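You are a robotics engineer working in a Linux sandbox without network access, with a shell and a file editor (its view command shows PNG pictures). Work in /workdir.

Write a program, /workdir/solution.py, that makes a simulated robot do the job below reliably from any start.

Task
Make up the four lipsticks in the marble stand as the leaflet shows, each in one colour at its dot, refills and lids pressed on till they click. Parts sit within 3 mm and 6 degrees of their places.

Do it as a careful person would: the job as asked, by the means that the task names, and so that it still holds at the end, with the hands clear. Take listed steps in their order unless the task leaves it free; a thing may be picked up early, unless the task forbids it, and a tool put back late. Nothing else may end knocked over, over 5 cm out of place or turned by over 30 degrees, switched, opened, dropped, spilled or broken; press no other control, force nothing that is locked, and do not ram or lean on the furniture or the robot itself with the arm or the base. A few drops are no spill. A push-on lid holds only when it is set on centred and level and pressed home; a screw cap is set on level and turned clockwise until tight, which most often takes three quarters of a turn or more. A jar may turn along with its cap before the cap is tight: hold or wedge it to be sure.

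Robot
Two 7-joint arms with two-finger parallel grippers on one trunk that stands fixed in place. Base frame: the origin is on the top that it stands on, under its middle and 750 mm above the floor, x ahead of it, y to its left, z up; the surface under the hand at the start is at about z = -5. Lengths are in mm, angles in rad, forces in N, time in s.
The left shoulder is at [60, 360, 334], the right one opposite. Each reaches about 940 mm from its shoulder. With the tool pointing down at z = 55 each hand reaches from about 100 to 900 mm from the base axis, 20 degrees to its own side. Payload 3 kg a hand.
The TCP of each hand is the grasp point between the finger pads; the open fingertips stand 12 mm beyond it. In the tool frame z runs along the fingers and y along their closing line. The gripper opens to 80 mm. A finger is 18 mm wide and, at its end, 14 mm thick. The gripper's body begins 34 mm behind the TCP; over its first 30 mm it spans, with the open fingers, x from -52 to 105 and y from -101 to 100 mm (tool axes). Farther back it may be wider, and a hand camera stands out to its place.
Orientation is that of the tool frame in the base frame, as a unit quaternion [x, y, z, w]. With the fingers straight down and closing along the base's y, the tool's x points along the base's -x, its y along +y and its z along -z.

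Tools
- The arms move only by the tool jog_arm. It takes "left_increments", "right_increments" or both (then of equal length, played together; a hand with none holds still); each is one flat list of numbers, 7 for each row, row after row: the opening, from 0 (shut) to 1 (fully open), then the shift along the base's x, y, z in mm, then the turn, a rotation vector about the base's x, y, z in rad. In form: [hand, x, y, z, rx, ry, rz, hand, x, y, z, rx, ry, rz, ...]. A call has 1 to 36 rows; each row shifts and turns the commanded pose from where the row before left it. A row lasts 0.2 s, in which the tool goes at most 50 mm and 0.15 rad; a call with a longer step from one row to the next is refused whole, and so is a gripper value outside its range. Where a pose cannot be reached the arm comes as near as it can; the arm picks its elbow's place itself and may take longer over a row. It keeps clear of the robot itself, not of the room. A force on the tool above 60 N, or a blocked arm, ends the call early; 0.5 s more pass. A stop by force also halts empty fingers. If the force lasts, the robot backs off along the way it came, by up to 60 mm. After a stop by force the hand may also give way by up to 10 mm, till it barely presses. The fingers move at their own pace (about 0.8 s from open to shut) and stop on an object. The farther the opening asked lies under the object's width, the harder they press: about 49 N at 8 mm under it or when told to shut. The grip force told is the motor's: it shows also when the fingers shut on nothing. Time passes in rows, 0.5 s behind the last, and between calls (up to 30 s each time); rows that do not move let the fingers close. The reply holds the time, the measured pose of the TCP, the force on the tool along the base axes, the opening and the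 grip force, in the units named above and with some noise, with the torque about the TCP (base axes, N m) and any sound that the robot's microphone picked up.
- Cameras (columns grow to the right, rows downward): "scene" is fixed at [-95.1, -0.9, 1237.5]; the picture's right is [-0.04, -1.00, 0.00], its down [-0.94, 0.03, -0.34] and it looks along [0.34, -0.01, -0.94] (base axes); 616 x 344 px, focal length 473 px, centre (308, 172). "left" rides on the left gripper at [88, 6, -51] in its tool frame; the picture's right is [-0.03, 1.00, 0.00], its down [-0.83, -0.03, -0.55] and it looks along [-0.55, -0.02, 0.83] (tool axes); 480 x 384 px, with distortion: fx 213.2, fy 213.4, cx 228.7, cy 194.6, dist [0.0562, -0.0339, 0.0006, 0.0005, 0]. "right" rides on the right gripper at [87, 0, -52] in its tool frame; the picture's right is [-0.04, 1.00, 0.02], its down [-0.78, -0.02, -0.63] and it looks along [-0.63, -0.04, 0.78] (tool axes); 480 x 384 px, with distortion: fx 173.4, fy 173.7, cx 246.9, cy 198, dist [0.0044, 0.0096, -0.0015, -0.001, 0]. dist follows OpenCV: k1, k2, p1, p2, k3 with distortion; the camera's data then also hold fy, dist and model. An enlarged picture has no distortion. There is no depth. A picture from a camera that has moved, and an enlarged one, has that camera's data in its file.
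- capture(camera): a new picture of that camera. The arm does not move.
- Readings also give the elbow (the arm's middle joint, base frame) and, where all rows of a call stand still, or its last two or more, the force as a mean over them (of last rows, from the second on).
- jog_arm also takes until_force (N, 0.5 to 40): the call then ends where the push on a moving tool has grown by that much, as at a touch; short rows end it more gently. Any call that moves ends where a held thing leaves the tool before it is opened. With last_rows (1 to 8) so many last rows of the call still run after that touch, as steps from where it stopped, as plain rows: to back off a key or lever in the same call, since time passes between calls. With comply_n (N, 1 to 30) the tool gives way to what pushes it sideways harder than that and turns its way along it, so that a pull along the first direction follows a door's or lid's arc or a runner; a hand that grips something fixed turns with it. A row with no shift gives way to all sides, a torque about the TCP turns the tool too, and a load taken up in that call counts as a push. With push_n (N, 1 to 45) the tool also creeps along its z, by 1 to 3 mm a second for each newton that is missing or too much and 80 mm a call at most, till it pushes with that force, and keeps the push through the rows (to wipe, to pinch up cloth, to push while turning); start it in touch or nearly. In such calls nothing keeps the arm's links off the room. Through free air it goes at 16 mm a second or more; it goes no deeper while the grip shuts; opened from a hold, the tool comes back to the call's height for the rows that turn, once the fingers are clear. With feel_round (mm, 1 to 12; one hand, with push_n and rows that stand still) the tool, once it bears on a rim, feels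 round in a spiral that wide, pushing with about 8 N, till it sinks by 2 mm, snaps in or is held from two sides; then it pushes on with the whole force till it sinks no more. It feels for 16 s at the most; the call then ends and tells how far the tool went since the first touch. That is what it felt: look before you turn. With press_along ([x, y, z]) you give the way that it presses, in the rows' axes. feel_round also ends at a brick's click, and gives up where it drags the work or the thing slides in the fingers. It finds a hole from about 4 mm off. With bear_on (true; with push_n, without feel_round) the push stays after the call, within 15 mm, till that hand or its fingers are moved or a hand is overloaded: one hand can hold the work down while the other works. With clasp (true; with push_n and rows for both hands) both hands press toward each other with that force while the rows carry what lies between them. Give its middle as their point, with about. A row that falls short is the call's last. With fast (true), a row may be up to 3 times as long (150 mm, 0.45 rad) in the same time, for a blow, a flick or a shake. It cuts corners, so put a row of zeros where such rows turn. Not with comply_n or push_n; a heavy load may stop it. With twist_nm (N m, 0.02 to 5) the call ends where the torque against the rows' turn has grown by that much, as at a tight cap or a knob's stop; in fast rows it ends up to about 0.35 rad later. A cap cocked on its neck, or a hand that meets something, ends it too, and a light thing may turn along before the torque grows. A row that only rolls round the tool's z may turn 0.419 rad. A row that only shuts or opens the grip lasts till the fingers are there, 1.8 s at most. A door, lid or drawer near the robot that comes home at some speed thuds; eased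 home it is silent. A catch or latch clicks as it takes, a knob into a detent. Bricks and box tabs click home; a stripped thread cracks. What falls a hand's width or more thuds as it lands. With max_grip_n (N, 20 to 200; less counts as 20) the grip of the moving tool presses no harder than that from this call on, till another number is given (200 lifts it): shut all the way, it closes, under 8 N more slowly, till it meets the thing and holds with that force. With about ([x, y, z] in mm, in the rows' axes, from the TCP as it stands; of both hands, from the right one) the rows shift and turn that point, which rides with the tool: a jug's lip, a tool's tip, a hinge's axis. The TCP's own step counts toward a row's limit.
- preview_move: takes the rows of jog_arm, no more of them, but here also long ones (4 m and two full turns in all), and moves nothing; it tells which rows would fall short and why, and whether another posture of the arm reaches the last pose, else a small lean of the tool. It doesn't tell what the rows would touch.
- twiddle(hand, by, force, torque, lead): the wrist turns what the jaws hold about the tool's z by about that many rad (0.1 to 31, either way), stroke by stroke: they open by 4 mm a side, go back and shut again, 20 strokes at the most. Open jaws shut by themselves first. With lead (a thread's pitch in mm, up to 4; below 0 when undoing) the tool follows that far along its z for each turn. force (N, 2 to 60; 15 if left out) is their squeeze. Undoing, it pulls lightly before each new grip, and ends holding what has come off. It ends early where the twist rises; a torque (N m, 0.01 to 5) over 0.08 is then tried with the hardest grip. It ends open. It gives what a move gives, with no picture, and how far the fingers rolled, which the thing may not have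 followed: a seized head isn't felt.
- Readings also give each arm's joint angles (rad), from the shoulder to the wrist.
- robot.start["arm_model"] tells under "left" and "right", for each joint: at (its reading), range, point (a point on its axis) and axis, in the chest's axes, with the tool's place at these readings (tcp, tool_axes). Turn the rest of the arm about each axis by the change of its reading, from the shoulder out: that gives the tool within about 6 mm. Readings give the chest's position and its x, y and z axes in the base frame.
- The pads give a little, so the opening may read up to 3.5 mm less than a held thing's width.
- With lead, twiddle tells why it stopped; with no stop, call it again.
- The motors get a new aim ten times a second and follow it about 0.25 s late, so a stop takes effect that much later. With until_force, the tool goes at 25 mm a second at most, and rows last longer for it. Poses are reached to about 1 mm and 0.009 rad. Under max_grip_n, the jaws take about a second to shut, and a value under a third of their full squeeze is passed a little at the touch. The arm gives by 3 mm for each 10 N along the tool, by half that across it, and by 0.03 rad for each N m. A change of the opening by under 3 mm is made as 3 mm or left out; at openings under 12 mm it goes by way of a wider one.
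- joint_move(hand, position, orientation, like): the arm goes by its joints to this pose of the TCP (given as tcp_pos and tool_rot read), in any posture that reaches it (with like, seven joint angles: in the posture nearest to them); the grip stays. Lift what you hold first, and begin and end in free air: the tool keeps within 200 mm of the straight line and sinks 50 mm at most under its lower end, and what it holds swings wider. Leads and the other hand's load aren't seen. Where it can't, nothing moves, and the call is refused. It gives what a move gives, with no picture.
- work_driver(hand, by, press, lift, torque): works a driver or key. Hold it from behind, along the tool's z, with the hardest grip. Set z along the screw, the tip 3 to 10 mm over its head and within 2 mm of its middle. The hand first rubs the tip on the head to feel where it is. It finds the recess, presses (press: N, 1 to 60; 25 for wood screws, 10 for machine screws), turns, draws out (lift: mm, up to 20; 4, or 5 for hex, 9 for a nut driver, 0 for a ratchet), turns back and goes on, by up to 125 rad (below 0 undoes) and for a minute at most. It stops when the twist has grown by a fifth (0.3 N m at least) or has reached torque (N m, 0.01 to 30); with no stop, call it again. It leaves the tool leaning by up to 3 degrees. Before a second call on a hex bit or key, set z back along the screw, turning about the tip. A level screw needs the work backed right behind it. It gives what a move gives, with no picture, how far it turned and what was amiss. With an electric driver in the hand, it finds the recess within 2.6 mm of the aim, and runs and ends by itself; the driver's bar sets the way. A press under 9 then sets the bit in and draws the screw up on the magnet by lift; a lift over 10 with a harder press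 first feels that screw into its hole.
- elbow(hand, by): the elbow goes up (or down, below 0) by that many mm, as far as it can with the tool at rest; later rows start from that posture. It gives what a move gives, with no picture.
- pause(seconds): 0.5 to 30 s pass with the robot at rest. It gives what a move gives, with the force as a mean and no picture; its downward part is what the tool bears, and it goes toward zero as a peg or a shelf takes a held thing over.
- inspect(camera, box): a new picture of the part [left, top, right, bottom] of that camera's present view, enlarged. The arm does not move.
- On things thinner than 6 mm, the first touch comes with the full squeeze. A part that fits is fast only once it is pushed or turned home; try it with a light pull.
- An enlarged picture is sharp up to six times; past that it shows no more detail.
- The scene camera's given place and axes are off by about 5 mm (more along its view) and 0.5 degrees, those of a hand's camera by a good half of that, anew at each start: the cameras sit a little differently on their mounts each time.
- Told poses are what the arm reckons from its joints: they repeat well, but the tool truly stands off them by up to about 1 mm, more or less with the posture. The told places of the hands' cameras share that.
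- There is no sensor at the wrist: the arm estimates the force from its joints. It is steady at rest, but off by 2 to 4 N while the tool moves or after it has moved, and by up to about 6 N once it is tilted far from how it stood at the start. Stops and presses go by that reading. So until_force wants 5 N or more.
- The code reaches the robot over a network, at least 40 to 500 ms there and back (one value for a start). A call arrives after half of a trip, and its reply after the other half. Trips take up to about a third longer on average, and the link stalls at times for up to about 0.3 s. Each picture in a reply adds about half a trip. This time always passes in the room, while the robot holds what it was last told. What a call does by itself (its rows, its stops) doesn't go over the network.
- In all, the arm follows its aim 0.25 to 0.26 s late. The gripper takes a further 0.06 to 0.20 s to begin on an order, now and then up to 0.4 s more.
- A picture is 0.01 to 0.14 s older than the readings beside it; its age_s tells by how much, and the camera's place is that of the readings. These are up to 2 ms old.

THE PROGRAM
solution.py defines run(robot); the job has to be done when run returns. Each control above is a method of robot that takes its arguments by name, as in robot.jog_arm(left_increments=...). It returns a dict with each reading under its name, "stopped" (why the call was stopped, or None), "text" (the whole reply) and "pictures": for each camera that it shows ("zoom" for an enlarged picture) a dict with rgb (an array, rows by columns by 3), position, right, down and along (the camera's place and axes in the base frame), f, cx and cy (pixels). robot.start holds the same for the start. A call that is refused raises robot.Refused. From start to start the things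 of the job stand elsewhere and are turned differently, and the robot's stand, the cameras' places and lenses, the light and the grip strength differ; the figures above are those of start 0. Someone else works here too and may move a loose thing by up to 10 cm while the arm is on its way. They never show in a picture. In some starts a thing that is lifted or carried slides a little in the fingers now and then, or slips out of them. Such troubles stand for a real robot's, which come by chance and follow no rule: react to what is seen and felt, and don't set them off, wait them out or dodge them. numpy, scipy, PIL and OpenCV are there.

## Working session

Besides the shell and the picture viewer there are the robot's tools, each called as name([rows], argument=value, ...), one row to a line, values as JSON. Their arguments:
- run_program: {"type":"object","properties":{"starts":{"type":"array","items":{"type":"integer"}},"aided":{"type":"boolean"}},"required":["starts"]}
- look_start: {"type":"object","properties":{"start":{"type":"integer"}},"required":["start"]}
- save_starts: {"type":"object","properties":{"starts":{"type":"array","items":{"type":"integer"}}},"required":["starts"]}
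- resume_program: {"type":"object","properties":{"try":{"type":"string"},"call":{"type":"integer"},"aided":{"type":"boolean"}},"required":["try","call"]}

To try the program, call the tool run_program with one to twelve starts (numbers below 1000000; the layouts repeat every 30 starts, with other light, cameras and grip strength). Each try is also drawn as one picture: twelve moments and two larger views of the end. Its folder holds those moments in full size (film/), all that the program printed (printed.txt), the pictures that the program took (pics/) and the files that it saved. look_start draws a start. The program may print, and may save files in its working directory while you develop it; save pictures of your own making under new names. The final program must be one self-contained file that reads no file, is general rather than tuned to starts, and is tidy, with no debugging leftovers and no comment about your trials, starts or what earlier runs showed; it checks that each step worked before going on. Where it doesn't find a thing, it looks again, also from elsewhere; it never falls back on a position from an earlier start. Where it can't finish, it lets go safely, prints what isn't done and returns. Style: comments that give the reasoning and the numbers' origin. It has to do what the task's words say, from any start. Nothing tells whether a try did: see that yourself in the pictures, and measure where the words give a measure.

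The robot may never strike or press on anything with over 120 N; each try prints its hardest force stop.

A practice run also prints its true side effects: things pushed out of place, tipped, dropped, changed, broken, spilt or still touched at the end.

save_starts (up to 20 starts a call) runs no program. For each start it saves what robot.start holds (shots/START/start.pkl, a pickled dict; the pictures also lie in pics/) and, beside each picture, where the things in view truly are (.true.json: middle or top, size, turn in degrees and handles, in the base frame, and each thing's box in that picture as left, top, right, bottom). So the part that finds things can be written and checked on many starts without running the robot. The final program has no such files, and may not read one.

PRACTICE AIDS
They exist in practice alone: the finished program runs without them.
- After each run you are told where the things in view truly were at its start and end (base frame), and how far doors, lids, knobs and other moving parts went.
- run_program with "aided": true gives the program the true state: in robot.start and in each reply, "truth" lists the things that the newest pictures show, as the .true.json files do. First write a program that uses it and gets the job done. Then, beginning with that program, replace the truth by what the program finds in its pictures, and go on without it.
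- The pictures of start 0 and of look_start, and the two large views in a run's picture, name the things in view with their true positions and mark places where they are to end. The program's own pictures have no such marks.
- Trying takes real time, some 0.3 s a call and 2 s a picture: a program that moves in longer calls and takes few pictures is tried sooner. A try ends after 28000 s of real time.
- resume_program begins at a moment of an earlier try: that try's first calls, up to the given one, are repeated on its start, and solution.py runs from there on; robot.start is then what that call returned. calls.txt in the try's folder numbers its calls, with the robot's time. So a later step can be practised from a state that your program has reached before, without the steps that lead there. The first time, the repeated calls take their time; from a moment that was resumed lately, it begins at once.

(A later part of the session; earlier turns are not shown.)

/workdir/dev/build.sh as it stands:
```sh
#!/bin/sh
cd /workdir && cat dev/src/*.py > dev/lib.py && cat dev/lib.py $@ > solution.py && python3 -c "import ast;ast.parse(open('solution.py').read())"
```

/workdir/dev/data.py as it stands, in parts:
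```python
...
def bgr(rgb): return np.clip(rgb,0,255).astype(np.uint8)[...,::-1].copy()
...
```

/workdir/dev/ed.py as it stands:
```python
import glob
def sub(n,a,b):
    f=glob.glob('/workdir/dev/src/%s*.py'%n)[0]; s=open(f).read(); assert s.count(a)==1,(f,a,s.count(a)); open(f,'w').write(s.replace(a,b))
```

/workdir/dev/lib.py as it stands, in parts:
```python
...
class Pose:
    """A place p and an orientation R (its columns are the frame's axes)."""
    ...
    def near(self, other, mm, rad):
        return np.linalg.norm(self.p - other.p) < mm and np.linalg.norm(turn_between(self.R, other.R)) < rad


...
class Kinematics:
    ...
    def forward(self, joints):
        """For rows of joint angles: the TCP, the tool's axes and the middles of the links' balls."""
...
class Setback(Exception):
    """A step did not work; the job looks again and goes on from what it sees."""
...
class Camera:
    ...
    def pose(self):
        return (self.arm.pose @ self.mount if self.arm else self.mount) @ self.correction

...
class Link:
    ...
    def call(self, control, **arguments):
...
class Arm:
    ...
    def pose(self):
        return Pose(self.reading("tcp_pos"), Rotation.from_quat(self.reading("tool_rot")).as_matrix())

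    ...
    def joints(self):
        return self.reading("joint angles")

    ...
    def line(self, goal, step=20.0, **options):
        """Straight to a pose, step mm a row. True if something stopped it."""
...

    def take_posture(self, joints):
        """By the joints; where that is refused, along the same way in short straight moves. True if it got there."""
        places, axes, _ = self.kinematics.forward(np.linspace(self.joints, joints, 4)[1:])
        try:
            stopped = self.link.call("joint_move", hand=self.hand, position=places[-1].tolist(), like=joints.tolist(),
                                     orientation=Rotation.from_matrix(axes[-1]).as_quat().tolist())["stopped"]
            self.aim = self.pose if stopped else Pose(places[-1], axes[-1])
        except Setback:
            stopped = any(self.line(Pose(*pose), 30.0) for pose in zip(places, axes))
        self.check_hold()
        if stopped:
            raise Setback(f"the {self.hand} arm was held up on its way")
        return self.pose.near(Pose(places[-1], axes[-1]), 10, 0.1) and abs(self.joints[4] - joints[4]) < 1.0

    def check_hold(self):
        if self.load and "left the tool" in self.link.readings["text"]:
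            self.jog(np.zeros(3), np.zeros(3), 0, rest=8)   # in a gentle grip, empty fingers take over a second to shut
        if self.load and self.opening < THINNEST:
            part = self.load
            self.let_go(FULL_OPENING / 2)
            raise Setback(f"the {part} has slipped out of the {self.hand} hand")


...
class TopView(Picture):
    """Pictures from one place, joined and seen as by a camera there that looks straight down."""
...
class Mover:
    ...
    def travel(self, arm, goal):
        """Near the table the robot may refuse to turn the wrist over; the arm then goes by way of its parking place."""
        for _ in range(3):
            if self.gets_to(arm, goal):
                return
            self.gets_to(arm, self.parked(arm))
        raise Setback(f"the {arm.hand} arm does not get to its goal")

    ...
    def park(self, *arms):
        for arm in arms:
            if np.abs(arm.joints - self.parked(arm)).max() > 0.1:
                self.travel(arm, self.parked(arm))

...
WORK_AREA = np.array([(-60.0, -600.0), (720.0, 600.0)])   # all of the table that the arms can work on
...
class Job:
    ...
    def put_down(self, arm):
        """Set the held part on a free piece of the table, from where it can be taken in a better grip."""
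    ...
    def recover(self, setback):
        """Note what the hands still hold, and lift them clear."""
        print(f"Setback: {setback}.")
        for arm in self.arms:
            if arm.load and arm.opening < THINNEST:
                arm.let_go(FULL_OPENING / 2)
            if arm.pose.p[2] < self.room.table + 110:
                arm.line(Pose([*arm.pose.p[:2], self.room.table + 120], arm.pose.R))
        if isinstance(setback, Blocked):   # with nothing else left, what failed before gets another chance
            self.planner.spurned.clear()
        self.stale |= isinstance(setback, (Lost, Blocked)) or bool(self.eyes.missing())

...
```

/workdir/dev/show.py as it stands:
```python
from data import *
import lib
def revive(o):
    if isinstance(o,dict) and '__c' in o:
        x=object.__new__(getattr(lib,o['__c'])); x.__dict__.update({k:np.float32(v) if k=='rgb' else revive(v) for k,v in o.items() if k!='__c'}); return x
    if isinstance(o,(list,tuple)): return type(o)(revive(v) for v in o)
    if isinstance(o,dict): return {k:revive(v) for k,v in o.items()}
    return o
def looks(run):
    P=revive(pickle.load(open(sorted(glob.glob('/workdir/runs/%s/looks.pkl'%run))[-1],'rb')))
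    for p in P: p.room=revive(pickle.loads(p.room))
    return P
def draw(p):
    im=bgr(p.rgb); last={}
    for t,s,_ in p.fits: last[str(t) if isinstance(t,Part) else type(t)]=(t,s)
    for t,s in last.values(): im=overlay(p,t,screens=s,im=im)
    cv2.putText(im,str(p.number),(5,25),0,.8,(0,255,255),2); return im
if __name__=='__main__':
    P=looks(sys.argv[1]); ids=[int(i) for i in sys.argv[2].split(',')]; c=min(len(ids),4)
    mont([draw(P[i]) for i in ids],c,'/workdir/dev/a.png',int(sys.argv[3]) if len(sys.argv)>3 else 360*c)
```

resume_program(try="051_start112", call=381, aided=true)

```text
start 112: the program ran to its end; ended at 721 s after 14 calls; force stops 0; side effects: none; picture: runs/054_start112/film.png
truly, at the start (base frame, mm): lipstick stand middle [336.0, -99.0, 11.0], turned 108.0 degrees; lipstick case middle [240.0, 155.0, 18.0], turned 126.0 degrees; lipstick case middle [433.0, -282.0, 18.0], turned -115.0 degrees; lipstick case middle [327.0, 133.0, 18.0], turned 75.0 degrees; lipstick case middle [169.0, -188.0, 18.0], turned 29.0 degrees; lipstick refill middle [397.0, 88.0, 8.0], turned -102.0 degrees; lipstick lid middle [252.0, 232.0, 11.0], turned -38.0 degrees; lipstick refill middle [513.0, -96.0, 8.0], turned -2.0 degrees; lipstick lid middle [488.0, -242.0, 24.0], turned -90.0 degrees; lipstick refill middle [390.0, 185.0, 8.0], turned -11.0 degrees; lipstick refill middle [407.0, -50.0, 8.0], turned -74.0 degrees; lipstick lid middle [253.0, -293.0, 11.0], turned 4.0 degrees; leaflet middle [597.0, 33.0, 138.0], turned -76.0 degrees; refill rack middle [455.0, -4.0, 9.0], turned -76.0 degrees
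truly, at the end (base frame, mm): lipstick stand middle [336.0, -99.0, 11.0], turned 108.0 degrees; lipstick case middle [352.0, -177.0, 26.0], turned 86.0 degrees; lipstick case middle [336.0, -127.0, 26.0], turned -55.0 degrees; lipstick case middle [320.0, -77.0, 26.0], turned 60.0 degrees; lipstick case middle [304.0, -26.0, 26.0], turned 134.0 degrees; lipstick refill middle [352.0, -177.0, 58.0], turned -102.0 degrees; lipstick lid middle [252.0, 232.0, 11.0], turned -38.0 degrees; lipstick refill middle [336.0, -127.0, 58.0], turned 176.0 degrees; lipstick lid middle [488.0, -242.0, 24.0], turned -90.0 degrees; lipstick refill middle [320.0, -77.0, 58.0], turned -102.0 degrees; lipstick lid middle [75.0, 187.0, 11.0], turned 87.0 degrees; lipstick refill middle [304.0, -26.0, 58.0], turned -98.0 degrees; lipstick lid middle [442.0, -326.0, 11.0], turned 84.0 degrees
Not in place: red lid, orange lid, pink lid, purple lid.
```

```bash
cd /workdir; sed 's/  */ /g' runs/054_start112/log.txt | cut -c1-170 | head -40
```

```text
joints [ 0.7 0.6 -0.6 2. -2.8 -0.6 -0. ]
PUT_DOWN right
 plan free_place right -> right cost 1.0 w 22.8 o 34.8 z [-0.2 0. -1. ] x [ 1. -0. -0.2] 0.3s
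 try 0 [ 0.7 0.6 -0.6 2. -2.8 -0.6 -0. ] -> [ 0.6 0.4 -0.5 2.2 -1.9 -0.2 -1. ] z [ 95.2 88.2 90. 97.2 106.7] tilt [ 0. 8.3 15.1 20. 23. ]
 #4 702s joi r [ 568.9 -227.8 107.1] F [-1.1 0.5 -3.6] o 22.8 dq 0.09 
 try 0 [ 0.6 0.4 -0.6 2.2 -1.9 -0.2 -1. ] -> [ 0.6 0.3 -0.5 2.5 -0.9 0.2 -2.1] z [107.3 116.2 122.1 123.3 119.5] tilt [ 0. 3.7 6.8 10.2 14.5]
 #5 REFUSED joint_move was refused: it found no way there; nothing moved
 try 1 [ 0.6 0.4 -0.6 2.2 -1.9 -0.2 -1. ] -> [ 0.6 0.4 -0.5 2.3 -1.4 -0. -1.5] z [107.3 112. 116.2 119.7 122.1] tilt [0. 2. 3.7 5.3 6.8]
 #6 704s joi r [ 589.8 -244.9 122.1] F [ 0.8 -0.3 0.5] o 22.8 dq 0.02 
 try 1 [ 0.6 0.4 -0.5 2.3 -1.4 -0. -1.5] -> [ 0.6 0.3 -0.5 2.5 -0.9 0.2 -2.1] z [122.7 123.8 123.7 122.2 119.5] tilt [ 0. 2.3 4.9 7.8 11.1]
 #7 706s joi r [ 568.3 -290.5 120. ] F [-1.4 1. -2.1] o 22.8 dq 0.03 
 try 0 [ 0.5 0.3 -0.4 2.5 -0.9 0.2 -2.1] -> [ 0.5 0.1 -0.4 2.7 0.1 0.5 -3.1] z [120.2 113.6 104.8 95.7 88.6] tilt [ 0. 7.4 15.7 24.7 33.9]
 #8 708s joi r [ 423.5 -319.3 88.6] F [ 0.3 0.5 -0.8] o 22.8 dq 0.05 
 #9 709s jog r [ 423.9 -319.5 33.2] F [-1. -1. -1.6] o 22.8 
 #10 712s jog r [ 424.3 -319.6 13.2] F [-1.3 -0.9 1.2] o 22.8 stopped in row 10 (right hand): the force on the tool changed by as mu
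 #11 714s jog r [ 424.3 -319.6 13.2] F [-1.5 -1.2 0.5] o 34.8 
 #12 715s jog r [ 423.6 -319.8 87.9] F [-0.6 0.2 -2.3] o 34.8 
 try 0 [ 0.4 0.1 -0.3 2.7 0.1 0.5 -3.1] -> [ 0.3 -0.2 -0.2 2.3 0. 1.2 -1.5] z [ 88.4 140.5 201.3 268.8 340.6] tilt [0. 2.3 4.7 7.1 9.4]
 #13 718s joi r [ 510.8 -297.6 340.2] F [-1.9 1.6 -2.4] o 34.8 dq 0.00 
 try 0 [ 0.3 -0.2 -0.2 2.3 0.1 1.2 -1.5] -> [ 0.1 -0.6 -0. 1.9 -0. 1.8 0.1] z [340.5 414.2 487. 556.5 620. ] tilt [0. 2.6 4.9 6.6 7.5]
 #14 721s joi r [ 399.7 -323.4 620.4] F [-0.3 -1.6 -1.7] o 34.8 dq 0.01 
```

```bash
cd /workdir/dev; python3 - <<'EOF'
import re,glob
f=glob.glob('src/30*.py')[0]; s=open(f).read()
a=s.index('    def take_posture'); b=s.index('    def check_hold')
s=s[:a]+'''    def take_posture(self, joints, halvings=2):
        """By the joints; a step that is refused is halved, and at last made in a line. True if the tool got there."""
        places, axes, _ = self.kinematics.forward(joints)
        goal = Pose(places[0], axes[0])
        try:
            stopped = self.link.call("joint_move", hand=self.hand, position=goal.p.tolist(), like=joints.tolist(),
                                     orientation=Rotation.from_matrix(goal.R).as_quat().tolist())["stopped"]
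            self.aim = self.pose if stopped else goal
        except Setback:
            if halvings:
                return all(self.take_posture(stop, halvings - 1) for stop in ((self.joints + joints) / 2, joints))
            stopped = self.line(goal, 30.0)
        self.check_hold()
        if stopped:
            raise Setback(f"the {self.hand} arm was held up on its way")
        return self.pose.near(goal, 10, 0.1)

'''+s[b:]
open(f,'w').write(s)
from ed import sub
sub('70','''"""Near the table the robot may refuse to turn the wrist over; the arm then goes by way of its parking place."""''','''"""An arm that falls short, as at a joint's stop, sets out anew from its parking place."""''')
sub('90','''        for arm in self.arms:
            try:
                if arm.load:
                    self.put_down(arm)
                self.mover.park(arm)''','''        for arm in 2 * self.arms:   # the second round makes up for a setback in the first
            try:
                if arm.load:
                    self.put_down(arm)
                self.mover.park(arm)''')
EOF
./build.sh dev/dbg.py; awk 'length>120' lib.py; grep -c harness ../solution.py
```

```text
0
```

run_program(starts=[112,142,124,127,128,131,133,134,135,136,137,149])

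```text
start 112: the program ran to its end; ended at 917 s after 511 calls; force stops 0; side effects: none; picture: runs/055_start112/film.png
truly, at the start (base frame, mm): lipstick stand middle [336.0, -99.0, 11.0], turned 108.0 degrees; lipstick case middle [240.0, 155.0, 18.0], turned 126.0 degrees; lipstick case middle [433.0, -282.0, 18.0], turned -115.0 degrees; lipstick case middle [327.0, 133.0, 18.0], turned 75.0 degrees; lipstick case middle [169.0, -188.0, 18.0], turned 29.0 degrees; lipstick refill middle [397.0, 88.0, 8.0], turned -102.0 degrees; lipstick lid middle [252.0, 232.0, 11.0], turned -38.0 degrees; lipstick refill middle [513.0, -96.0, 8.0], turned -2.0 degrees; lipstick lid middle [488.0, -242.0, 24.0], turned -90.0 degrees; lipstick refill middle [390.0, 185.0, 8.0], turned -11.0 degrees; lipstick refill middle [407.0, -50.0, 8.0], turned -74.0 degrees; lipstick lid middle [253.0, -293.0, 11.0], turned 4.0 degrees; leaflet middle [597.0, 33.0, 138.0], turned -76.0 degrees; refill rack middle [455.0, -4.0, 9.0], turned -76.0 degrees
truly, at the end (base frame, mm): lipstick stand middle [336.0, -99.0, 11.0], turned 107.0 degrees; lipstick case middle [351.0, -177.0, 26.0], turned 81.0 degrees; lipstick case middle [336.0, -127.0, 26.0], turned -83.0 degrees; lipstick case middle [320.0, -77.0, 26.0], turned 60.0 degrees; lipstick case middle [304.0, -26.0, 26.0], turned 135.0 degrees; lipstick refill middle [351.0, -177.0, 58.0], turned 134.0 degrees; lipstick lid middle [351.0, -177.0, 71.0], turned -149.0 degrees; lipstick refill middle [336.0, -127.0, 58.0], turned 132.0 degrees; lipstick lid middle [336.0, -127.0, 71.0], turned 89.0 degrees; lipstick refill middle [320.0, -77.0, 58.0], turned -135.0 degrees; lipstick lid middle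 [320.0, -77.0, 71.0], turned -146.0 degrees; lipstick refill middle [304.0, -26.0, 58.0], turned -98.0 degrees; lipstick lid middle [304.0, -26.0, 71.0], turned -164.0 degrees
Setback: the orange case is not where it was.
Setback: the red case is hard to make out from this side.
All four lipsticks are made up.

start 142: the program ran to its end; ended at 889 s after 533 calls; force stops 0; side effects: none; picture: runs/055_start142/film.png
truly, at the start (base frame, mm): lipstick stand middle [336.0, -99.0, 11.0], turned 108.0 degrees; lipstick case middle [240.0, 155.0, 18.0], turned 126.0 degrees; lipstick case middle [433.0, -282.0, 18.0], turned -115.0 degrees; lipstick case middle [327.0, 133.0, 18.0], turned 75.0 degrees; lipstick case middle [169.0, -188.0, 18.0], turned 29.0 degrees; lipstick refill middle [397.0, 89.0, 8.0], turned -102.0 degrees; lipstick lid middle [252.0, 232.0, 11.0], turned -38.0 degrees; lipstick refill middle [512.0, -94.0, 8.0], turned 5.0 degrees; lipstick lid middle [488.0, -242.0, 24.0], turned -90.0 degrees; lipstick refill middle [390.0, 185.0, 8.0], turned -11.0 degrees; lipstick lid middle [75.0, 187.0, 11.0], turned 87.0 degrees; lipstick refill middle [407.0, -50.0, 8.0], turned -74.0 degrees; lipstick lid middle [253.0, -293.0, 11.0], turned 4.0 degrees; leaflet middle [597.0, 33.0, 138.0], turned -76.0 degrees; refill rack middle [455.0, -4.0, 9.0], turned -76.0 degrees; plastic leaf middle [877.0, 363.0, 17.0], turned -123.0 degrees
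truly, at the end (base frame, mm): lipstick stand middle [336.0, -98.0, 11.0], turned 108.0 degrees; lipstick case middle [352.0, -176.0, 26.0], turned 97.0 degrees; lipstick case middle [336.0, -127.0, 26.0], turned -56.0 degrees; lipstick case middle [321.0, -76.0, 26.0], turned 61.0 degrees; lipstick case middle [304.0, -26.0, 26.0], turned 134.0 degrees; lipstick refill middle [352.0, -176.0, 58.0], turned -180.0 degrees; lipstick lid middle [352.0, -176.0, 71.0], turned -150.0 degrees; lipstick refill middle [336.0, -127.0, 58.0], turned 86.0 degrees; lipstick lid middle [336.0, -127.0, 71.0], turned 89.0 degrees; lipstick refill middle [321.0, -76.0, 58.0], turned -104.0 degrees; lipstick lid middle [321.0, -76.0, 71.0], turned -154.0 degrees; lipstick refill middle [304.0, -26.0, 58.0], turned -97.0 degrees; lipstick lid middle [304.0, -26.0, 71.0], turned -150.0 degrees
All four lipsticks are made up.

start 124: the program ran to its end; ended at 845 s after 518 calls; force stops 0; side effects: none; picture: runs/055_start124/film.png
truly, at the start (base frame, mm): lipstick stand middle [327.0, 146.0, 9.0], turned -90.0 degrees; lipstick case middle [242.0, 31.0, 14.0], turned 60.0 degrees; lipstick case middle [362.0, 398.0, 14.0], turned 107.0 degrees; lipstick case middle [386.0, 320.0, 14.0], turned -70.0 degrees; lipstick case middle [309.0, 2.0, 14.0], turned 142.0 degrees; lipstick refill middle [422.0, 96.0, 31.0], turned -102.0 degrees; lipstick lid middle [367.0, -146.0, 8.0], turned -150.0 degrees; lipstick refill middle [452.0, -10.0, 5.0], turned -33.0 degrees; lipstick lid middle [425.0, -199.0, 8.0], turned -90.0 degrees; lipstick refill middle [455.0, 193.0, 5.0], turned -77.0 degrees; lipstick lid middle [209.0, -57.0, 8.0], turned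 53.0 degrees; lipstick refill middle [416.0, 145.0, 31.0], turned 170.0 degrees; lipstick lid middle [388.0, -78.0, 8.0], turned -82.0 degrees; leaflet middle [578.0, 136.0, 131.0], turned -80.0 degrees; refill rack middle [419.0, 121.0, 7.0], turned -83.0 degrees
truly, at the end (base frame, mm): lipstick stand middle [328.0, 147.0, 9.0], turned -90.0 degrees; lipstick case middle [337.0, 221.0, 22.0], turned -115.0 degrees; lipstick case middle [336.0, 171.0, 22.0], turned 42.0 degrees; lipstick case middle [336.0, 122.0, 22.0], turned 79.0 degrees; lipstick case middle [335.0, 72.0, 22.0], turned -37.0 degrees; lipstick refill middle [337.0, 221.0, 53.0], turned 35.0 degrees; lipstick lid middle [337.0, 221.0, 65.0], turned -45.0 degrees; lipstick lid middle [336.0, 171.0, 65.0], turned -180.0 degrees; lipstick refill middle [336.0, 122.0, 53.0], turned 109.0 degrees; lipstick lid middle [336.0, 122.0, 65.0], turned 60.0 degrees; lipstick refill middle [335.0, 72.0, 53.0], turned -161.0 degrees; lipstick lid middle [335.0, 72.0, 65.0], turned 166.0 degrees
Setback: the red lid has slipped out of the left hand.
All four lipsticks are made up.

start 127: the program ran to its end; ended at 1045 s after 555 calls; force stops 0; side effects: none; picture: runs/055_start127/film.png
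truly, at the start (base frame, mm): lipstick stand middle [319.0, -112.0, 5.0], turned -98.0 degrees; lipstick case middle [321.0, 114.0, 11.0], turned -149.0 degrees; lipstick case middle [214.0, 213.0, 11.0], turned 41.0 degrees; lipstick case middle [241.0, -38.0, 11.0], turned 139.0 degrees; lipstick case middle [194.0, -162.0, 11.0], turned 6.0 degrees; lipstick refill middle [425.0, -96.0, 27.0], turned -166.0 degrees; lipstick lid middle [271.0, -406.0, 4.0], turned 55.0 degrees; lipstick refill middle [398.0, -287.0, 2.0], turned 93.0 degrees; lipstick lid middle [316.0, -310.0, 4.0], turned -138.0 degrees; lipstick refill middle [392.0, -23.0, 2.0], turned -90.0 degrees; lipstick lid middle [364.0, -377.0, 4.0], turned -37.0 degrees; lipstick refill middle [384.0, -144.0, 2.0], turned -115.0 degrees; lipstick lid middle [362.0, -510.0, 4.0], turned 96.0 degrees; leaflet middle [565.0, -134.0, 134.0], turned -95.0 degrees; refill rack middle [423.0, -120.0, 3.0], turned -93.0 degrees
truly, at the end (base frame, mm): lipstick stand middle [322.0, -113.0, 5.0], turned -97.0 degrees; lipstick case middle [339.0, -40.0, 18.0], turned 151.0 degrees; lipstick case middle [332.0, -90.0, 18.0], turned 40.0 degrees; lipstick case middle [327.0, -138.0, 18.0], turned -161.0 degrees; lipstick case middle [320.0, -187.0, 18.0], turned -174.0 degrees; lipstick refill middle [339.0, -40.0, 48.0], turned -136.0 degrees; lipstick lid middle [339.0, -40.0, 60.0], turned 166.0 degrees; lipstick refill middle [332.0, -90.0, 48.0], turned 177.0 degrees; lipstick lid middle [332.0, -90.0, 60.0], turned 135.0 degrees; lipstick refill middle [327.0, -138.0, 48.0], turned -162.0 degrees; lipstick lid middle [327.0, -138.0, 60.0], turned 179.0 degrees; lipstick refill middle [320.0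, -187.0, 48.0], turned 147.0 degrees; lipstick lid middle [320.0, -187.0, 60.0], turned -134.0 degrees
All four lipsticks are made up.

start 128: the program ran to its end; ended at 821 s after 520 calls; force stops 0; side effects: none; picture: runs/055_start128/film.png
truly, at the start (base frame, mm): lipstick stand middle [333.0, -44.0, 9.0], turned -112.0 degrees; lipstick case middle [153.0, 57.0, 16.0], turned 137.0 degrees; lipstick case middle [241.0, 45.0, 16.0], turned -174.0 degrees; lipstick case middle [159.0, -156.0, 16.0], turned -145.0 degrees; lipstick case middle [239.0, 194.0, 16.0], turned 37.0 degrees; lipstick refill middle [457.0, 94.0, 6.0], turned 101.0 degrees; lipstick lid middle [441.0, 249.0, 9.0], turned 160.0 degrees; lipstick refill middle [370.0, -154.0, 6.0], turned 80.0 degrees; lipstick lid middle [218.0, -248.0, 9.0], turned 91.0 degrees; lipstick refill middle [492.0, 71.0, 6.0], turned 90.0 degrees; lipstick lid middle [265.0, -334.0, 9.0], turned -36.0 degrees; lipstick refill middle [415.0, -114.0, 33.0], turned -155.0 degrees; lipstick lid middle [310.0, -269.0, 9.0], turned 106.0 degrees; leaflet middle [573.0, -96.0, 137.0], turned -103.0 degrees; refill rack middle [419.0, -87.0, 7.0], turned -99.0 degrees
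truly, at the end (base frame, mm): lipstick stand middle [334.0, -43.0, 9.0], turned -112.0 degrees; lipstick case middle [371.0, 28.0, 24.0], turned -43.0 degrees; lipstick case middle [352.0, -21.0, 24.0], turned 6.0 degrees; lipstick case middle [332.0, -71.0, 24.0], turned -71.0 degrees; lipstick case middle [311.0, -121.0, 24.0], turned 37.0 degrees; lipstick refill middle [371.0, 28.0, 57.0], turned -73.0 degrees; lipstick lid middle [371.0, 28.0, 69.0], turned -149.0 degrees; lipstick refill middle [352.0, -21.0, 57.0], turned 152.0 degrees; lipstick lid middle [352.0, -21.0, 69.0], turned -150.0 degrees; lipstick refill middle [332.0, -71.0, 57.0], turned 168.0 degrees; lipstick lid middle [332.0, -71.0, 69.0], turned 165.0 degrees; lipstick refill middle [311.0, -121.0, 57.0], turned -105.0 degrees; lipstick lid middle [311.0, -121.0, 69.0], turned -180.0 degrees
All four lipsticks are made up.

start 131: the program ran to its end; ended at 691 s after 425 calls; force stops 0; side effects: none; picture: runs/055_start131/film.png
truly, at the start (base frame, mm): lipstick stand middle [310.0, 36.0, 7.0], turned -85.0 degrees; lipstick case middle [237.0, 274.0, 13.0], turned -86.0 degrees; lipstick case middle [285.0, -190.0, 13.0], turned 27.0 degrees; lipstick case middle [380.0, 160.0, 13.0], turned -57.0 degrees; lipstick case middle [214.0, -135.0, 13.0], turned -5.0 degrees; lipstick refill middle [475.0, 1.0, 29.0], turned 140.0 degrees; lipstick lid middle [309.0, -327.0, 7.0], turned -150.0 degrees; lipstick refill middle [414.0, -42.0, 4.0], turned -12.0 degrees; lipstick lid middle [390.0, -178.0, 7.0], turned -158.0 degrees; lipstick refill middle [445.0, 174.0, 4.0], turned -105.0 degrees; lipstick lid middle [460.0, 125.0, 7.0], turned 95.0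 degrees; lipstick refill middle [474.0, -46.0, 29.0], turned -180.0 degrees; lipstick lid middle [577.0, 270.0, 7.0], turned 113.0 degrees; leaflet middle [627.0, -42.0, 131.0], turned -100.0 degrees; refill rack middle [474.0, -22.0, 5.0], turned -91.0 degrees
truly, at the end (base frame, mm): lipstick stand middle [312.0, 38.0, 7.0], turned -85.0 degrees; lipstick case middle [313.0, 110.0, 21.0], turned 154.0 degrees; lipstick case middle [317.0, 63.0, 21.0], turned 42.0 degrees; lipstick case middle [322.0, 15.0, 21.0], turned -103.0 degrees; lipstick case middle [326.0, -33.0, 21.0], turned 55.0 degrees; lipstick refill middle [313.0, 110.0, 50.0], turned -173.0 degrees; lipstick lid middle [313.0, 110.0, 61.0], turned 76.0 degrees; lipstick refill middle [317.0, 63.0, 50.0], turned 30.0 degrees; lipstick lid middle [317.0, 63.0, 61.0], turned -12.0 degrees; lipstick refill middle [322.0, 15.0, 50.0], turned 56.0 degrees; lipstick lid middle [322.0, 15.0, 61.0], turned -149.0 degrees; lipstick refill middle [326.0, -33.0, 50.0], turned -180.0 degrees; lipstick lid middle [326.0, -33.0, 61.0], turned -30.0 degrees
Setback: the right hand did not get hold of the orange refill.
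Setback: the orange refill is not where it was.
All four lipsticks are made up.

start 133: the program did not end by itself; ended at 56 s after 56 calls; force stops 0; side effects: none; picture: runs/055_start133/film.png
truly, at the start (base frame, mm): lipstick stand middle [329.0, 47.0, 9.0], turned -75.0 degrees; lipstick case middle [203.0, 214.0, 14.0], turned 95.0 degrees; lipstick case middle [285.0, 190.0, 14.0], turned 123.0 degrees; lipstick case middle [124.0, -39.0, 14.0], turned 138.0 degrees; lipstick case middle [261.0, -19.0, 14.0], turned -178.0 degrees; lipstick refill middle [438.0, 101.0, 30.0], turned 142.0 degrees; lipstick lid middle [374.0, -269.0, 8.0], turned 155.0 degrees; lipstick refill middle [414.0, -106.0, 5.0], turned 63.0 degrees; lipstick lid middle [153.0, -193.0, 8.0], turned 82.0 degrees; lipstick refill middle [443.0, 148.0, 30.0], turned 163.0 degrees; lipstick lid middle [350.0, 392.0, 8.0], turned 66.0 degrees; lipstick refill middle [433.0, 53.0, 30.0], turned 170.0 degrees; lipstick lid middle [296.0, -140.0, 8.0], turned 35.0 degrees; leaflet middle [588.0, 34.0, 127.0], turned -94.0 degrees; refill rack middle [435.0, 77.0, 7.0], turned -96.0 degrees
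truly, at the end (base frame, mm): lipstick stand middle [329.0, 48.0, 9.0], turned -75.0 degrees; lipstick case middle [203.0, 214.0, 14.0], turned 95.0 degrees; lipstick case middle [285.0, 190.0, 14.0], turned 123.0 degrees; lipstick case middle [124.0, -39.0, 14.0], turned 138.0 degrees; lipstick case middle [261.0, -19.0, 14.0], turned -178.0 degrees; lipstick refill middle [438.0, 101.0, 30.0], turned 142.0 degrees; lipstick lid middle [374.0, -269.0, 8.0], turned 155.0 degrees; lipstick refill middle [414.0, -106.0, 5.0], turned 63.0 degrees; lipstick lid middle [153.0, -193.0, 8.0], turned 82.0 degrees; lipstick refill middle [443.0, 148.0, 30.0], turned 163.0 degrees; lipstick lid middle [350.0, 392.0, 8.0], turned 66.0 degrees; lipstick refill middle [433.0, 53.0, 30.0], turned 170.0 degrees; lipstick lid middle [296.0, -140.0, 8.0], turned 35.0 degrees

start 134: the program ran to its end; ended at 144 s after 87 calls; force stops 0; side effects: none; picture: runs/055_start134/film.png
truly, at the start (base frame, mm): lipstick stand middle [295.0, 173.0, 10.0], turned -76.0 degrees; lipstick case middle [320.0, 21.0, 16.0], turned 53.0 degrees; lipstick case middle [258.0, 83.0, 16.0], turned 126.0 degrees; lipstick case middle [265.0, 431.0, 16.0], turned -151.0 degrees; lipstick case middle [197.0, 215.0, 16.0], turned 101.0 degrees; lipstick refill middle [383.0, 219.0, 7.0], turned 71.0 degrees; lipstick lid middle [206.0, -177.0, 9.0], turned -175.0 degrees; lipstick refill middle [459.0, -6.0, 7.0], turned 107.0 degrees; lipstick lid middle [409.0, 58.0, 9.0], turned 137.0 degrees; lipstick refill middle [356.0, 337.0, 7.0], turned 49.0 degrees; lipstick lid middle [129.0, 14.0, 9.0], turned -66.0 degrees; lipstick refill middle [388.0, 128.0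, 7.0], turned 141.0 degrees; lipstick lid middle [228.0, 498.0, 9.0], turned 7.0 degrees; leaflet middle [572.0, 229.0, 128.0], turned -78.0 degrees; refill rack middle [436.0, 186.0, 8.0], turned -75.0 degrees
truly, at the end (base frame, mm): lipstick stand middle [296.0, 173.0, 10.0], turned -76.0 degrees; lipstick case middle [320.0, 21.0, 16.0], turned 53.0 degrees; lipstick case middle [258.0, 83.0, 16.0], turned 126.0 degrees; lipstick case middle [265.0, 431.0, 16.0], turned -151.0 degrees; lipstick case middle [197.0, 215.0, 16.0], turned 101.0 degrees; lipstick refill middle [383.0, 219.0, 7.0], turned 71.0 degrees; lipstick lid middle [206.0, -177.0, 9.0], turned -175.0 degrees; lipstick refill middle [459.0, -6.0, 7.0], turned 107.0 degrees; lipstick lid middle [409.0, 58.0, 9.0], turned 137.0 degrees; lipstick refill middle [356.0, 337.0, 7.0], turned 49.0 degrees; lipstick lid middle [129.0, 14.0, 9.0], turned -66.0 degrees; lipstick refill middle [388.0, 128.0, 7.0], turned 141.0 degrees; lipstick lid middle [228.0, 498.0, 9.0], turned 7.0 degrees
Setback: the hands' views of the stand do not agree.
Setback: the hands' views of the stand do not agree.
Setback: the hands' views of the stand do not agree.
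Not in place: red case, orange case, pink case, purple case, red refill, orange refill, pink refill, purple refill, red lid, orange lid, pink lid, purple lid.

start 135: the program ran to its end; ended at 1173 s after 666 calls; force stops 0; side effects: none; picture: runs/055_start135/film.png
truly, at the start (base frame, mm): lipstick stand middle [287.0, 33.0, 5.0], turned 113.0 degrees; lipstick case middle [406.0, 194.0, 12.0], turned -50.0 degrees; lipstick case middle [367.0, 257.0, 12.0], turned -38.0 degrees; lipstick case middle [219.0, 322.0, 12.0], turned -137.0 degrees; lipstick case middle [167.0, -175.0, 12.0], turned 107.0 degrees; lipstick refill middle [414.0, 42.0, 29.0], turned -137.0 degrees; lipstick lid middle [295.0, -316.0, 5.0], turned -103.0 degrees; lipstick refill middle [473.0, -108.0, 2.0], turned 40.0 degrees; lipstick lid middle [460.0, -187.0, 5.0], turned 96.0 degrees; lipstick refill middle [480.0, 211.0, 2.0], turned -19.0 degrees; lipstick lid middle [349.0, -169.0, 5.0], turned 44.0 degrees; lipstick refill middle [424.0, -9.0, 29.0], turned -154.0 degrees; lipstick lid middle [402.0, 310.0, 5.0], turned 52.0 degrees; leaflet middle [618.0, 30.0, 119.0], turned -94.0 degrees; refill rack middle [419.0, 16.0, 3.0], turned -79.0 degrees
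truly, at the end (base frame, mm): lipstick stand middle [287.0, 33.0, 5.0], turned 113.0 degrees; lipstick case middle [311.0, -42.0, 20.0], turned -52.0 degrees; lipstick case middle [290.0, 5.0, 20.0], turned 142.0 degrees; lipstick case middle [269.0, 54.0, 20.0], turned 117.0 degrees; lipstick case middle [249.0, 102.0, 20.0], turned -140.0 degrees; lipstick refill middle [311.0, -42.0, 52.0], turned 15.0 degrees; lipstick lid middle [311.0, -42.0, 64.0], turned -150.0 degrees; lipstick lid middle [290.0, 5.0, 64.0], turned 150.0 degrees; lipstick refill middle [269.0, 54.0, 52.0], turned 135.0 degrees; lipstick lid middle [269.0, 54.0, 64.0], turned 150.0 degrees; lipstick lid middle [249.0, 102.0, 64.0], turned 166.0 degrees
Setback: the left hand did not get hold of the orange refill.
Setback: the purple refill has shifted in the right hand.
Setback: the red refill has shifted in the left hand.
Setback: the red refill is not where it was.
Setback: the red refill is not where it was.
Setback: the right hand did not get hold of the orange refill.
Setback: the right hand did not get hold of the orange refill.
Setback: the left hand did not get hold of the orange refill.
Setback: the red refill is not where it was.
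Setback: the left hand did not get hold of the red refill.
Setback: the left hand did not get hold of the red refill.
Setback: the left hand did not get hold of the orange refill.
Setback: the red refill is not where it was.
All four lipsticks are made up.

start 136: the program ran to its end; ended at 758 s after 520 calls; force stops 0; side effects: none; picture: runs/055_start136/film.png
truly, at the start (base frame, mm): lipstick stand middle [361.0, 59.0, 4.0], turned -90.0 degrees; lipstick case middle [187.0, 124.0, 10.0], turned -56.0 degrees; lipstick case middle [471.0, 401.0, 10.0], turned -26.0 degrees; lipstick case middle [280.0, 27.0, 10.0], turned -170.0 degrees; lipstick case middle [285.0, 130.0, 10.0], turned -35.0 degrees; lipstick refill middle [487.0, 90.0, 26.0], turned -173.0 degrees; lipstick lid middle [296.0, -161.0, 4.0], turned 54.0 degrees; lipstick refill middle [445.0, -68.0, 1.0], turned 176.0 degrees; lipstick lid middle [342.0, 334.0, 4.0], turned -63.0 degrees; lipstick refill middle [421.0, 114.0, 1.0], turned 23.0 degrees; lipstick lid middle [257.0, -87.0, 4.0], turned -97.0 degrees; lipstick refill middle [484.0, 41.0, 26.0], turned 38.0 degrees; lipstick lid middle [132.0, -53.0, 4.0], turned -48.0 degrees; leaflet middle [618.0, 18.0, 122.0], turned -96.0 degrees; refill rack middle [486.0, 65.0, 2.0], turned -94.0 degrees
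truly, at the end (base frame, mm): lipstick stand middle [362.0, 61.0, 4.0], turned -90.0 degrees; lipstick case middle [370.0, 135.0, 18.0], turned 123.0 degrees; lipstick case middle [369.0, 86.0, 18.0], turned -39.0 degrees; lipstick case middle [370.0, 36.0, 18.0], turned -1.0 degrees; lipstick case middle [370.0, -12.0, 18.0], turned -93.0 degrees; lipstick refill middle [370.0, 135.0, 48.0], turned -143.0 degrees; lipstick lid middle [370.0, 135.0, 59.0], turned 45.0 degrees; lipstick refill middle [369.0, 86.0, 48.0], turned 96.0 degrees; lipstick lid middle [369.0, 86.0, 59.0], turned 120.0 degrees; lipstick refill middle [370.0, 36.0, 48.0], turned 30.0 degrees; lipstick lid middle [370.0, 36.0, 59.0], turned 150.0 degrees; lipstick refill middle [370.0, -12.0, 48.0], turned 68.0 degrees; lipstick lid middle [370.0, -12.0, 59.0], turned -168.0 degrees
Setback: the pink case has slipped out of the right hand.
All four lipsticks are made up.

start 137: the program ran to its end; ended at 990 s after 557 calls; force stops 0; side effects: none; picture: runs/055_start137/film.png
truly, at the start (base frame, mm): lipstick stand middle [370.0, 26.0, 11.0], turned -100.0 degrees; lipstick case middle [291.0, 205.0, 17.0], turned -48.0 degrees; lipstick case middle [399.0, 170.0, 17.0], turned 18.0 degrees; lipstick case middle [257.0, -149.0, 17.0], turned -17.0 degrees; lipstick case middle [524.0, 329.0, 17.0], turned 85.0 degrees; lipstick refill middle [435.0, 41.0, 8.0], turned 107.0 degrees; lipstick lid middle [326.0, -231.0, 11.0], turned 149.0 degrees; lipstick refill middle [439.0, -143.0, 8.0], turned -127.0 degrees; lipstick lid middle [278.0, -71.0, 11.0], turned 88.0 degrees; lipstick refill middle [458.0, 88.0, 8.0], turned -117.0 degrees; lipstick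 lid middle [450.0, 181.0, 11.0], turned 12.0 degrees; lipstick refill middle [425.0, -62.0, 8.0], turned -114.0 degrees; lipstick lid middle [166.0, -202.0, 11.0], turned -130.0 degrees; leaflet middle [624.0, -27.0, 132.0], turned -100.0 degrees; refill rack middle [480.0, -1.0, 9.0], turned 80.0 degrees
truly, at the end (base frame, mm): lipstick stand middle [371.0, 27.0, 11.0], turned -100.0 degrees; lipstick case middle [392.0, 98.0, 25.0], turned 148.0 degrees; lipstick case middle [383.0, 50.0, 25.0], turned -11.0 degrees; lipstick case middle [375.0, 2.0, 25.0], turned 58.0 degrees; lipstick case middle [366.0, -46.0, 25.0], turned -95.0 degrees; lipstick refill middle [392.0, 98.0, 55.0], turned 75.0 degrees; lipstick lid middle [392.0, 98.0, 66.0], turned 30.0 degrees; lipstick refill middle [383.0, 50.0, 55.0], turned 61.0 degrees; lipstick lid middle [383.0, 50.0, 66.0], turned 34.0 degrees; lipstick refill middle [375.0, 2.0, 55.0], turned -91.0 degrees; lipstick lid middle [375.0, 2.0, 66.0], turned 149.0 degrees; lipstick refill middle [366.0, -46.0, 55.0], turned -110.0 degrees; lipstick lid middle [366.0, -46.0, 66.0], turned 19.0 degrees
All four lipsticks are made up.

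start 149: the program ran to its end; ended at 834 s after 472 calls; force stops 0; side effects: none; picture: runs/055_start149/film.png
truly, at the start (base frame, mm): lipstick stand middle [340.0, 35.0, 3.0], turned -84.0 degrees; lipstick case middle [151.0, 126.0, 10.0], turned 138.0 degrees; lipstick case middle [229.0, -67.0, 10.0], turned 17.0 degrees; lipstick case middle [250.0, 109.0, 10.0], turned -130.0 degrees; lipstick case middle [236.0, -7.0, 10.0], turned -118.0 degrees; lipstick refill middle [475.0, -70.0, 28.0], turned -116.0 degrees; lipstick lid middle [464.0, 292.0, 3.0], turned 30.0 degrees; lipstick refill middle [441.0, 32.0, 28.0], turned 18.0 degrees; lipstick lid middle [404.0, -145.0, 3.0], turned -134.0 degrees; lipstick refill middle [357.0, 214.0, 0.0], turned -21.0 degrees; lipstick lid middle [375.0, -233.0, 3.0], turned -137.0 degrees; lipstick refill middle [458.0, -19.0, 28.0], turned 78.0 degrees; lipstick lid middle [302.0, -263.0, 3.0], turned -65.0 degrees; leaflet middle [607.0, 20.0, 116.0], turned -83.0 degrees; refill rack middle [449.0, 7.0, 1.0], turned -72.0 degrees
truly, at the end (base frame, mm): lipstick stand middle [340.0, 35.0, 3.0], turned -84.0 degrees; lipstick case middle [347.0, 62.0, 19.0], turned 79.0 degrees; lipstick case middle [352.0, 8.0, 19.0], turned 179.0 degrees; lipstick case middle [357.0, -45.0, 19.0], turned -133.0 degrees; lipstick lid middle [341.0, 117.0, 64.0], turned 78.0 degrees; lipstick lid middle [347.0, 62.0, 64.0], turned 81.0 degrees; lipstick refill middle [352.0, 8.0, 52.0], turned 145.0 degrees; lipstick lid middle [352.0, 8.0, 64.0], turned 150.0 degrees; lipstick lid middle [357.0, -45.0, 64.0], turned 165.0 degrees
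Setback: the right hand did not get hold of the pink refill.
Setback: the pink refill is not where it was.
Setback: the pink lid has slipped out of the left hand.
All four lipsticks are made up.
```

```bash
cd /workdir; tail -22 runs/055_start133/log.txt | cut -c1-170; cat runs/055_start133/printed.txt | tail -5; echo ----134; grep -v ' joi ' runs/055_start134/log.txt | sed 's/  */ /g' | cut -c1-130 | head -30
```

```text
  fit pic14 Stand sup 0.88 d [0.  0.  0.1] rot [ 0. -0. -0.]
  plan view [329.6  49.4  17.7] (230, 190)  [1.  0.6 1.4] -> right cost 0.2 w 0.0 o 79.9 z [-0. -0. -1.] x [-0.5 -0.8  0. ] 0.0s
   #27 27s joi l [473.  145.6 366.7] F [-0.4  0.7 -0.1] o 79.9  dq 0.01 
   #28 29s joi l [399.4 324.5 620.4] F [ 1.  -0.1 -0.7] o 79.9  dq 0.01 
   #29 31s joi r [ 427.1 -134.1  435.2] F [-0.1  1.9 -0.5] o 79.9  dq 0.01 
   #30 32s joi r [290.8 -10.1 247.7] F [0.  0.1 0.6] o 79.9  dq 0.03 
  fit pic15 Stand sup 0.84 d [-0. -0.  0.] rot [ 0. -0.  0.]
  plan view [330.3  48.   18.4] (115, 160)  [2.3 2.  2.6] -> right cost 0.1 w 0.0 o 79.9 z [-0. -0. -1.] x [ 0.7 -0.8  0. ] 0.0s
   #32 35s joi r [332.9  44.5 133. ] F [-0.3 -0.4  0.2] o 79.9  dq 0.05 
  fit pic16 Stand sup 0.68 d [ 0.1 -0.   0.1] rot [-0. -0.  0.]
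  plan view [327.2  49.   17.4] (115, 160)  [-0.3 -0.  -0.6] -> right cost 0.1 w 0.0 o 79.9 z [-0. -0. -1.] x [-1.   0.3  0. ] 0.0s
   #34 40s joi r [323.   50.4 132.5] F [-0.9  0.1  0.8] o 79.9  dq 0.05 
  fit pic17 Stand sup 0.76 d [-0.1  0.1  0.2] rot [ 0. -0.  0.]
 touch_stand right
   #36 42s jog r [323.   50.4 132.5] F [-0.9  0.1  0.8] o 0.0  
   #37 43s joi r [323.   42.7  99.9] F [-0.3  1.7 -0.4] o 0.0  dq 0.01 
   #38 44s jog r [323.4  43.6  49.9] F [-0.9  0.4 -0.6] o 0.0  
   #39 47s jog r [323.4  43.8  32.3] F [-1.3  1.4  0.4] o 0.0  stopped in row 12 (right hand): the force on the tool changed by as mu
   #40 48s jog r [322.9  42.7  99.4] F [-1.3  0.7 -1.3] o 0.0  
   #41 50s jog r [322.9  42.7  99.2] F [-1.4  0.6 -1.1] o 40.0  
   #42 52s joi r [490.8 -96.8 364.3] F [0.2 0.4 0.2] o 40.0  dq 0.01 
   #43 54s joi r [ 399.5 -324.1  620.4] F [ 0.3  1.8 -1. ] o 40.0  dq 0.01 
----134
 #4 2s jog l [438.8 462. 399.8] F [ 2.4 0.8 -1.6] o 79.9 
 #5 4s jog r [590.5 97.8 399.5] F [-1.1 0.6 -1.6] o 79.9 
 note_parts 
 purple lid [218 506 6] [-1. -0.1 0. ]; orange lid [399 65 6] [ 0.7 -0.7 0. ]; red lid [ 197 -169 6] [1. 0.1 0. ]; pink lid [120 2
 plan view [285.3 180.5 18.2] (230, 190) [-0.7 -1.1 -0.3] -> none 0.0s
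 plan view [285.3 180.5 18.2] (115, 160) [0.6 0.3 0.9] -> none 0.0s
 plan view [285.3 180.5 18.2] (115, 160) [-2. -1.7 -2.3] -> none 0.0s
 plan view [285.3 180.5 18.2] (230, 190) [1.2 0.8 1.6] -> right cost 0.2 w 0.0 o 79.9 z [-0. -0. -1.] x [-0.7 -0.7 0. ] 0.0s
 fit pic9 Stand sup 0.66 d [ 0. 0. -0.] rot [ 0. 0. -0.]
 plan view [295.2 172.2 17.4] (115, 160) [2.5 2.2 2.8] -> right cost 0.2 w 0.0 o 79.9 z [-0. -0. -1.] x [ 0.8 -0.6 0. ] 0.0s
 fit pic10 Stand sup 0.71 d [-0. -0. 0.2] rot [-0. -0. 0.1]
 plan view [294.6 173.9 18.3] (115, 160) [-0.1 0.2 -0.4] -> right cost 0.1 w 0.0 o 79.9 z [-0. -0. -1.] x [-1. 0.1 0. ] 0.0s
 fit pic11 Stand sup 0.81 d [-0.1 0. 0.1] rot [ 0. -0. 0.1]
 touch_stand right
 #25 37s jog r [287.7 175. 133.6] F [0.1 0.5 0.5] o 0.0 
 #27 39s jog r [287.4 170.3 50.9] F [-0.2 0.9 0.8] o 0.0 
 #28 42s jog r [287. 170.4 34. ] F [-0.4 1.2 0.3] o 0.0 stopped in row 11 (right hand): the force on the tool changed by as mu
 #29 44s jog r [287.2 170.7 101. ] F [-0.2 1. -2.4] o 0.0 
 #30 46s jog r [287.3 170.8 100.7] F [-0.4 0.9 -2.4] o 40.0 
 #31 48s jog l [399.4 324.4 399.1] F [0. 1. 0.9] o 79.9 
 #32 50s jog r [287.1 170.4 313.1] F [-2. 0.4 -1.1] o 40.0 right hand out of reach, approached as far as the arm can: row 6 (row 6
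 note_parts 
 purple lid [218 506 6] [-1. -0.1 0. ]; orange lid [399 65 6] [ 0.7 -0.7 0. ]; red lid [ 197 -169 6] [1. 0.1 0. ]; pink lid [120 2
 plan view [285.2 180.4 18.9] (230, 190) [-0.7 -1.1 -0.3] -> none 0.0s
 plan view [285.2 180.4 18.9] (115, 160) [0.6 0.3 0.9] -> none 0.0s
 plan view [285.2 180.4 18.9] (115, 160) [-2. -1.7 -2.3] -> none 0.0s
 plan view [285.2 180.4 18.9] (230, 190) [1.2 0.8 1.6] -> right cost 0.2 w 0.0 o 40.0 z [-0. -0. -1.] x [-0.7 -0.7 0. ] 0.0s
 fit pic21 Stand sup 0.73 d [-0. -0. 0.] rot [ 0. 0. -0.]
 plan view [295.2 172.4 17.5] (115, 160) [2.5 2.2 2.8] -> right cost 0.2 w 0.0 o 40.0 z [-0. -0. -1.] x [ 0.8 -0.6 0. ] 0.0s
 fit pic22 Stand sup 0.68 d [ 0. -0. 0.1] rot [-0. -0. 0.]
```

```bash
cd /workdir; sed -n 64,130p dev/src/50_fitting.py
```

```text
def fit(thing, picture, slack, reach=4.0, screens=(), axes=np.eye(3)):
    """Move a thing onto its edges. Returns it and the share of its edges that were found.

    slack tells how far it may be off along (mm) and about (rad) the given axes; 0 holds it.
    """
    def moved(x):
        spin = turn(axes @ (x[3:] * slack[3:]))
        place = thing.middle + spin @ (thing.pose.p - thing.middle) + axes @ (x[:3] * slack[:3])
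        return Pose(place, spin @ thing.pose.R)

    x = np.zeros(6)
    for narrowed in (reach, reach * 0.6, reach * 0.3, 1.0, 0.8):
        edges = Edges(picture, thing.at(moved(x)), max(narrowed, 0.8), screens)
        for tolerance in np.geomspace(narrowed, max(narrowed / 5, edges.mm / 2), 5):
            misses = edges.misses(moved(x))
            slopes = np.column_stack([edges.misses(moved(x + 0.01 * d)) - misses for d in np.eye(6)]) / 0.01
            # Neighbouring edge points share their errors, so each counts as good to 1 mm only.
            trust = edges.weights / (1 + (misses / tolerance) ** 2) ** 2
            x -= np.linalg.solve(slopes.T * trust @ slopes + np.eye(6), slopes.T @ (trust * misses) + x)
    return thing.at(moved(x)), edges.support(moved(x))


def calibrate(views, stand, top):
    """Corrections for the hand cameras, the stand at its true scale, and the worst miss in mm.

    views holds (hand, picture, the stand as fitted in it), taken with the hands at several
    heights and turns; top is the height of the stand's top, as touched.
    """
    def unpack(x):
        corrections = {hand: Pose(v[:3], turn(v[3:])) for hand, v in zip(HANDS, x[4:].reshape(2, 6))}
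        pose = Pose([*(stand.pose.p[:2] + x[:2]), top], turn(UP * x[2]) @ stand.pose.R)
        return corrections, Stand(pose, stand.scale + x[3], stand.colours)

    def misses(x):
        corrections, true = unpack(x)
        # A hand camera is told to about 3 mm and 0.3 degrees, and the arm is true to about 0.5 mm.
        rows = [(x[4:].reshape(4, 3) / [[3.0], [0.005], [3.0], [0.005]]).ravel()]
        for hand, picture, seen in views:
            holes = Stand.HOLES[picture.shows(seen.pose.world(Stand.HOLES * seen.scale), 40)]
            before_lens = picture.pose.local(seen.pose.world(holes * seen.scale)) * true.scale / seen.scale
            places = (picture.pose @ corrections[hand]).world(before_lens)
            rows.append((places - true.pose.world(holes * true.scale)).ravel() / 0.5)
        return np.concatenate(rows)

    result = least_squares(misses, np.zeros(16), loss="soft_l1", f_scale=2.0, x_scale="jac")
    return *unpack(result.x), 0.5 * np.abs(result.fun[12:]).max(initial=0)


def scene_correction(told, seen, stand):
    """The correction of the scene camera's pose that puts the stand it saw where the stand is."""
    marks = np.vstack([Stand.HOLES, Stand.DOTS])
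    rays = unit(told.local(seen.pose.world(marks * seen.scale)))

    def misses(x):
        before_lens = (told @ Pose(x[:3], turn(x[3:]))).local(stand.pose.world(marks * stand.scale))
        # It is told to about 5 mm, more along its view, and 0.5 degrees.
        return np.concatenate([np.cross(before_lens, rays).ravel() / 0.3, x / [5, 5, 10, 0.009, 0.009, 0.009]])

    x = least_squares(misses, np.zeros(6), x_scale="jac").x
    return Pose(x[:3], turn(x[3:]))
```

```bash
cd /workdir; ls -la runs/055_start133 runs/055_start133/pics | head -30; tail -4 runs/055_start133/calls.txt; cat runs/055_start133/printed.txt; free -m; nproc; cd dev; python3 - <<'EOF'
from show import *
P=looks('055_start134'); r=P[9].room
print(r.leaflet.pose.p, np.degrees(np.arctan2(*r.leaflet.pose.R[1::-1,0])), r.leaflet.width, r.rack and r.rack.pose.p)
v=TopView(P[:9],*WORK_AREA,5,0.8); cv2.imwrite('a.png',bgr(v.rgb))
EOF
```

```text
runs/055_start133:
total 1464
drwxr-xr-x   4 agent agent    4096 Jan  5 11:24 .
drwxr-xr-x 152 agent agent    4096 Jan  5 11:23 ..
-rw-r--r--   1 agent agent    1025 Jan  1  1970 calls.txt
drwxr-xr-x   2 agent agent    4096 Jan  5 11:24 film
-rw-r--r--   1 agent agent 1344180 Jan  1  1970 film.png
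-rw-r--r--   1 agent agent    3088 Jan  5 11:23 log.txt
drwxr-xr-x   2 agent agent    4096 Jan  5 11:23 pics
-rw-r--r--   1 agent agent       0 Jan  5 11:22 printed.txt
-rw-r--r--   1 agent agent  124644 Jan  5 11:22 solution.py

runs/055_start133/pics:
total 9580
drwxr-xr-x 2 agent agent   4096 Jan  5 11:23 .
drwxr-xr-x 4 agent agent   4096 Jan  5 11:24 ..
-rw-r--r-- 1 agent agent    274 Jan  1  1970 000_left.json
-rw-r--r-- 1 agent agent 219391 Jan  1  1970 000_left.png
-rw-r--r-- 1 agent agent    273 Jan  1  1970 000_right.json
-rw-r--r-- 1 agent agent 269934 Jan  1  1970 000_right.png
-rw-r--r-- 1 agent agent    195 Jan  1  1970 000_scene.json
-rw-r--r-- 1 agent agent 308151 Jan  1  1970 000_scene.png
-rw-r--r-- 1 agent agent    275 Jan  1  1970 001_left.json
-rw-r--r-- 1 agent agent 219181 Jan  1  1970 001_left.png
-rw-r--r-- 1 agent agent    273 Jan  1  1970 002_right.json
-rw-r--r-- 1 agent agent 270658 Jan  1  1970 002_right.png
-rw-r--r-- 1 agent agent    195 Jan  1  1970 003_scene.json
-rw-r--r-- 1 agent agent 307982 Jan  1  1970 003_scene.png
-rw-r--r-- 1 agent agent    196 Jan  1  1970 009_zoom.json
-rw-r--r-- 1 agent agent 296195 Jan  1  1970 009_zoom.png
53 55.1 s inspect
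54 55.2 s inspect
55 55.4 s inspect
56 55.5 s inspect
               total        used        free      shared  buff/cache   available
Mem:            3983         357        3443          13         424        3626
Swap:              0           0           0
2
[470.58 217.96  -1.  ] -78.29999999999991 404.0 [426.19 194.07   4.67]
```

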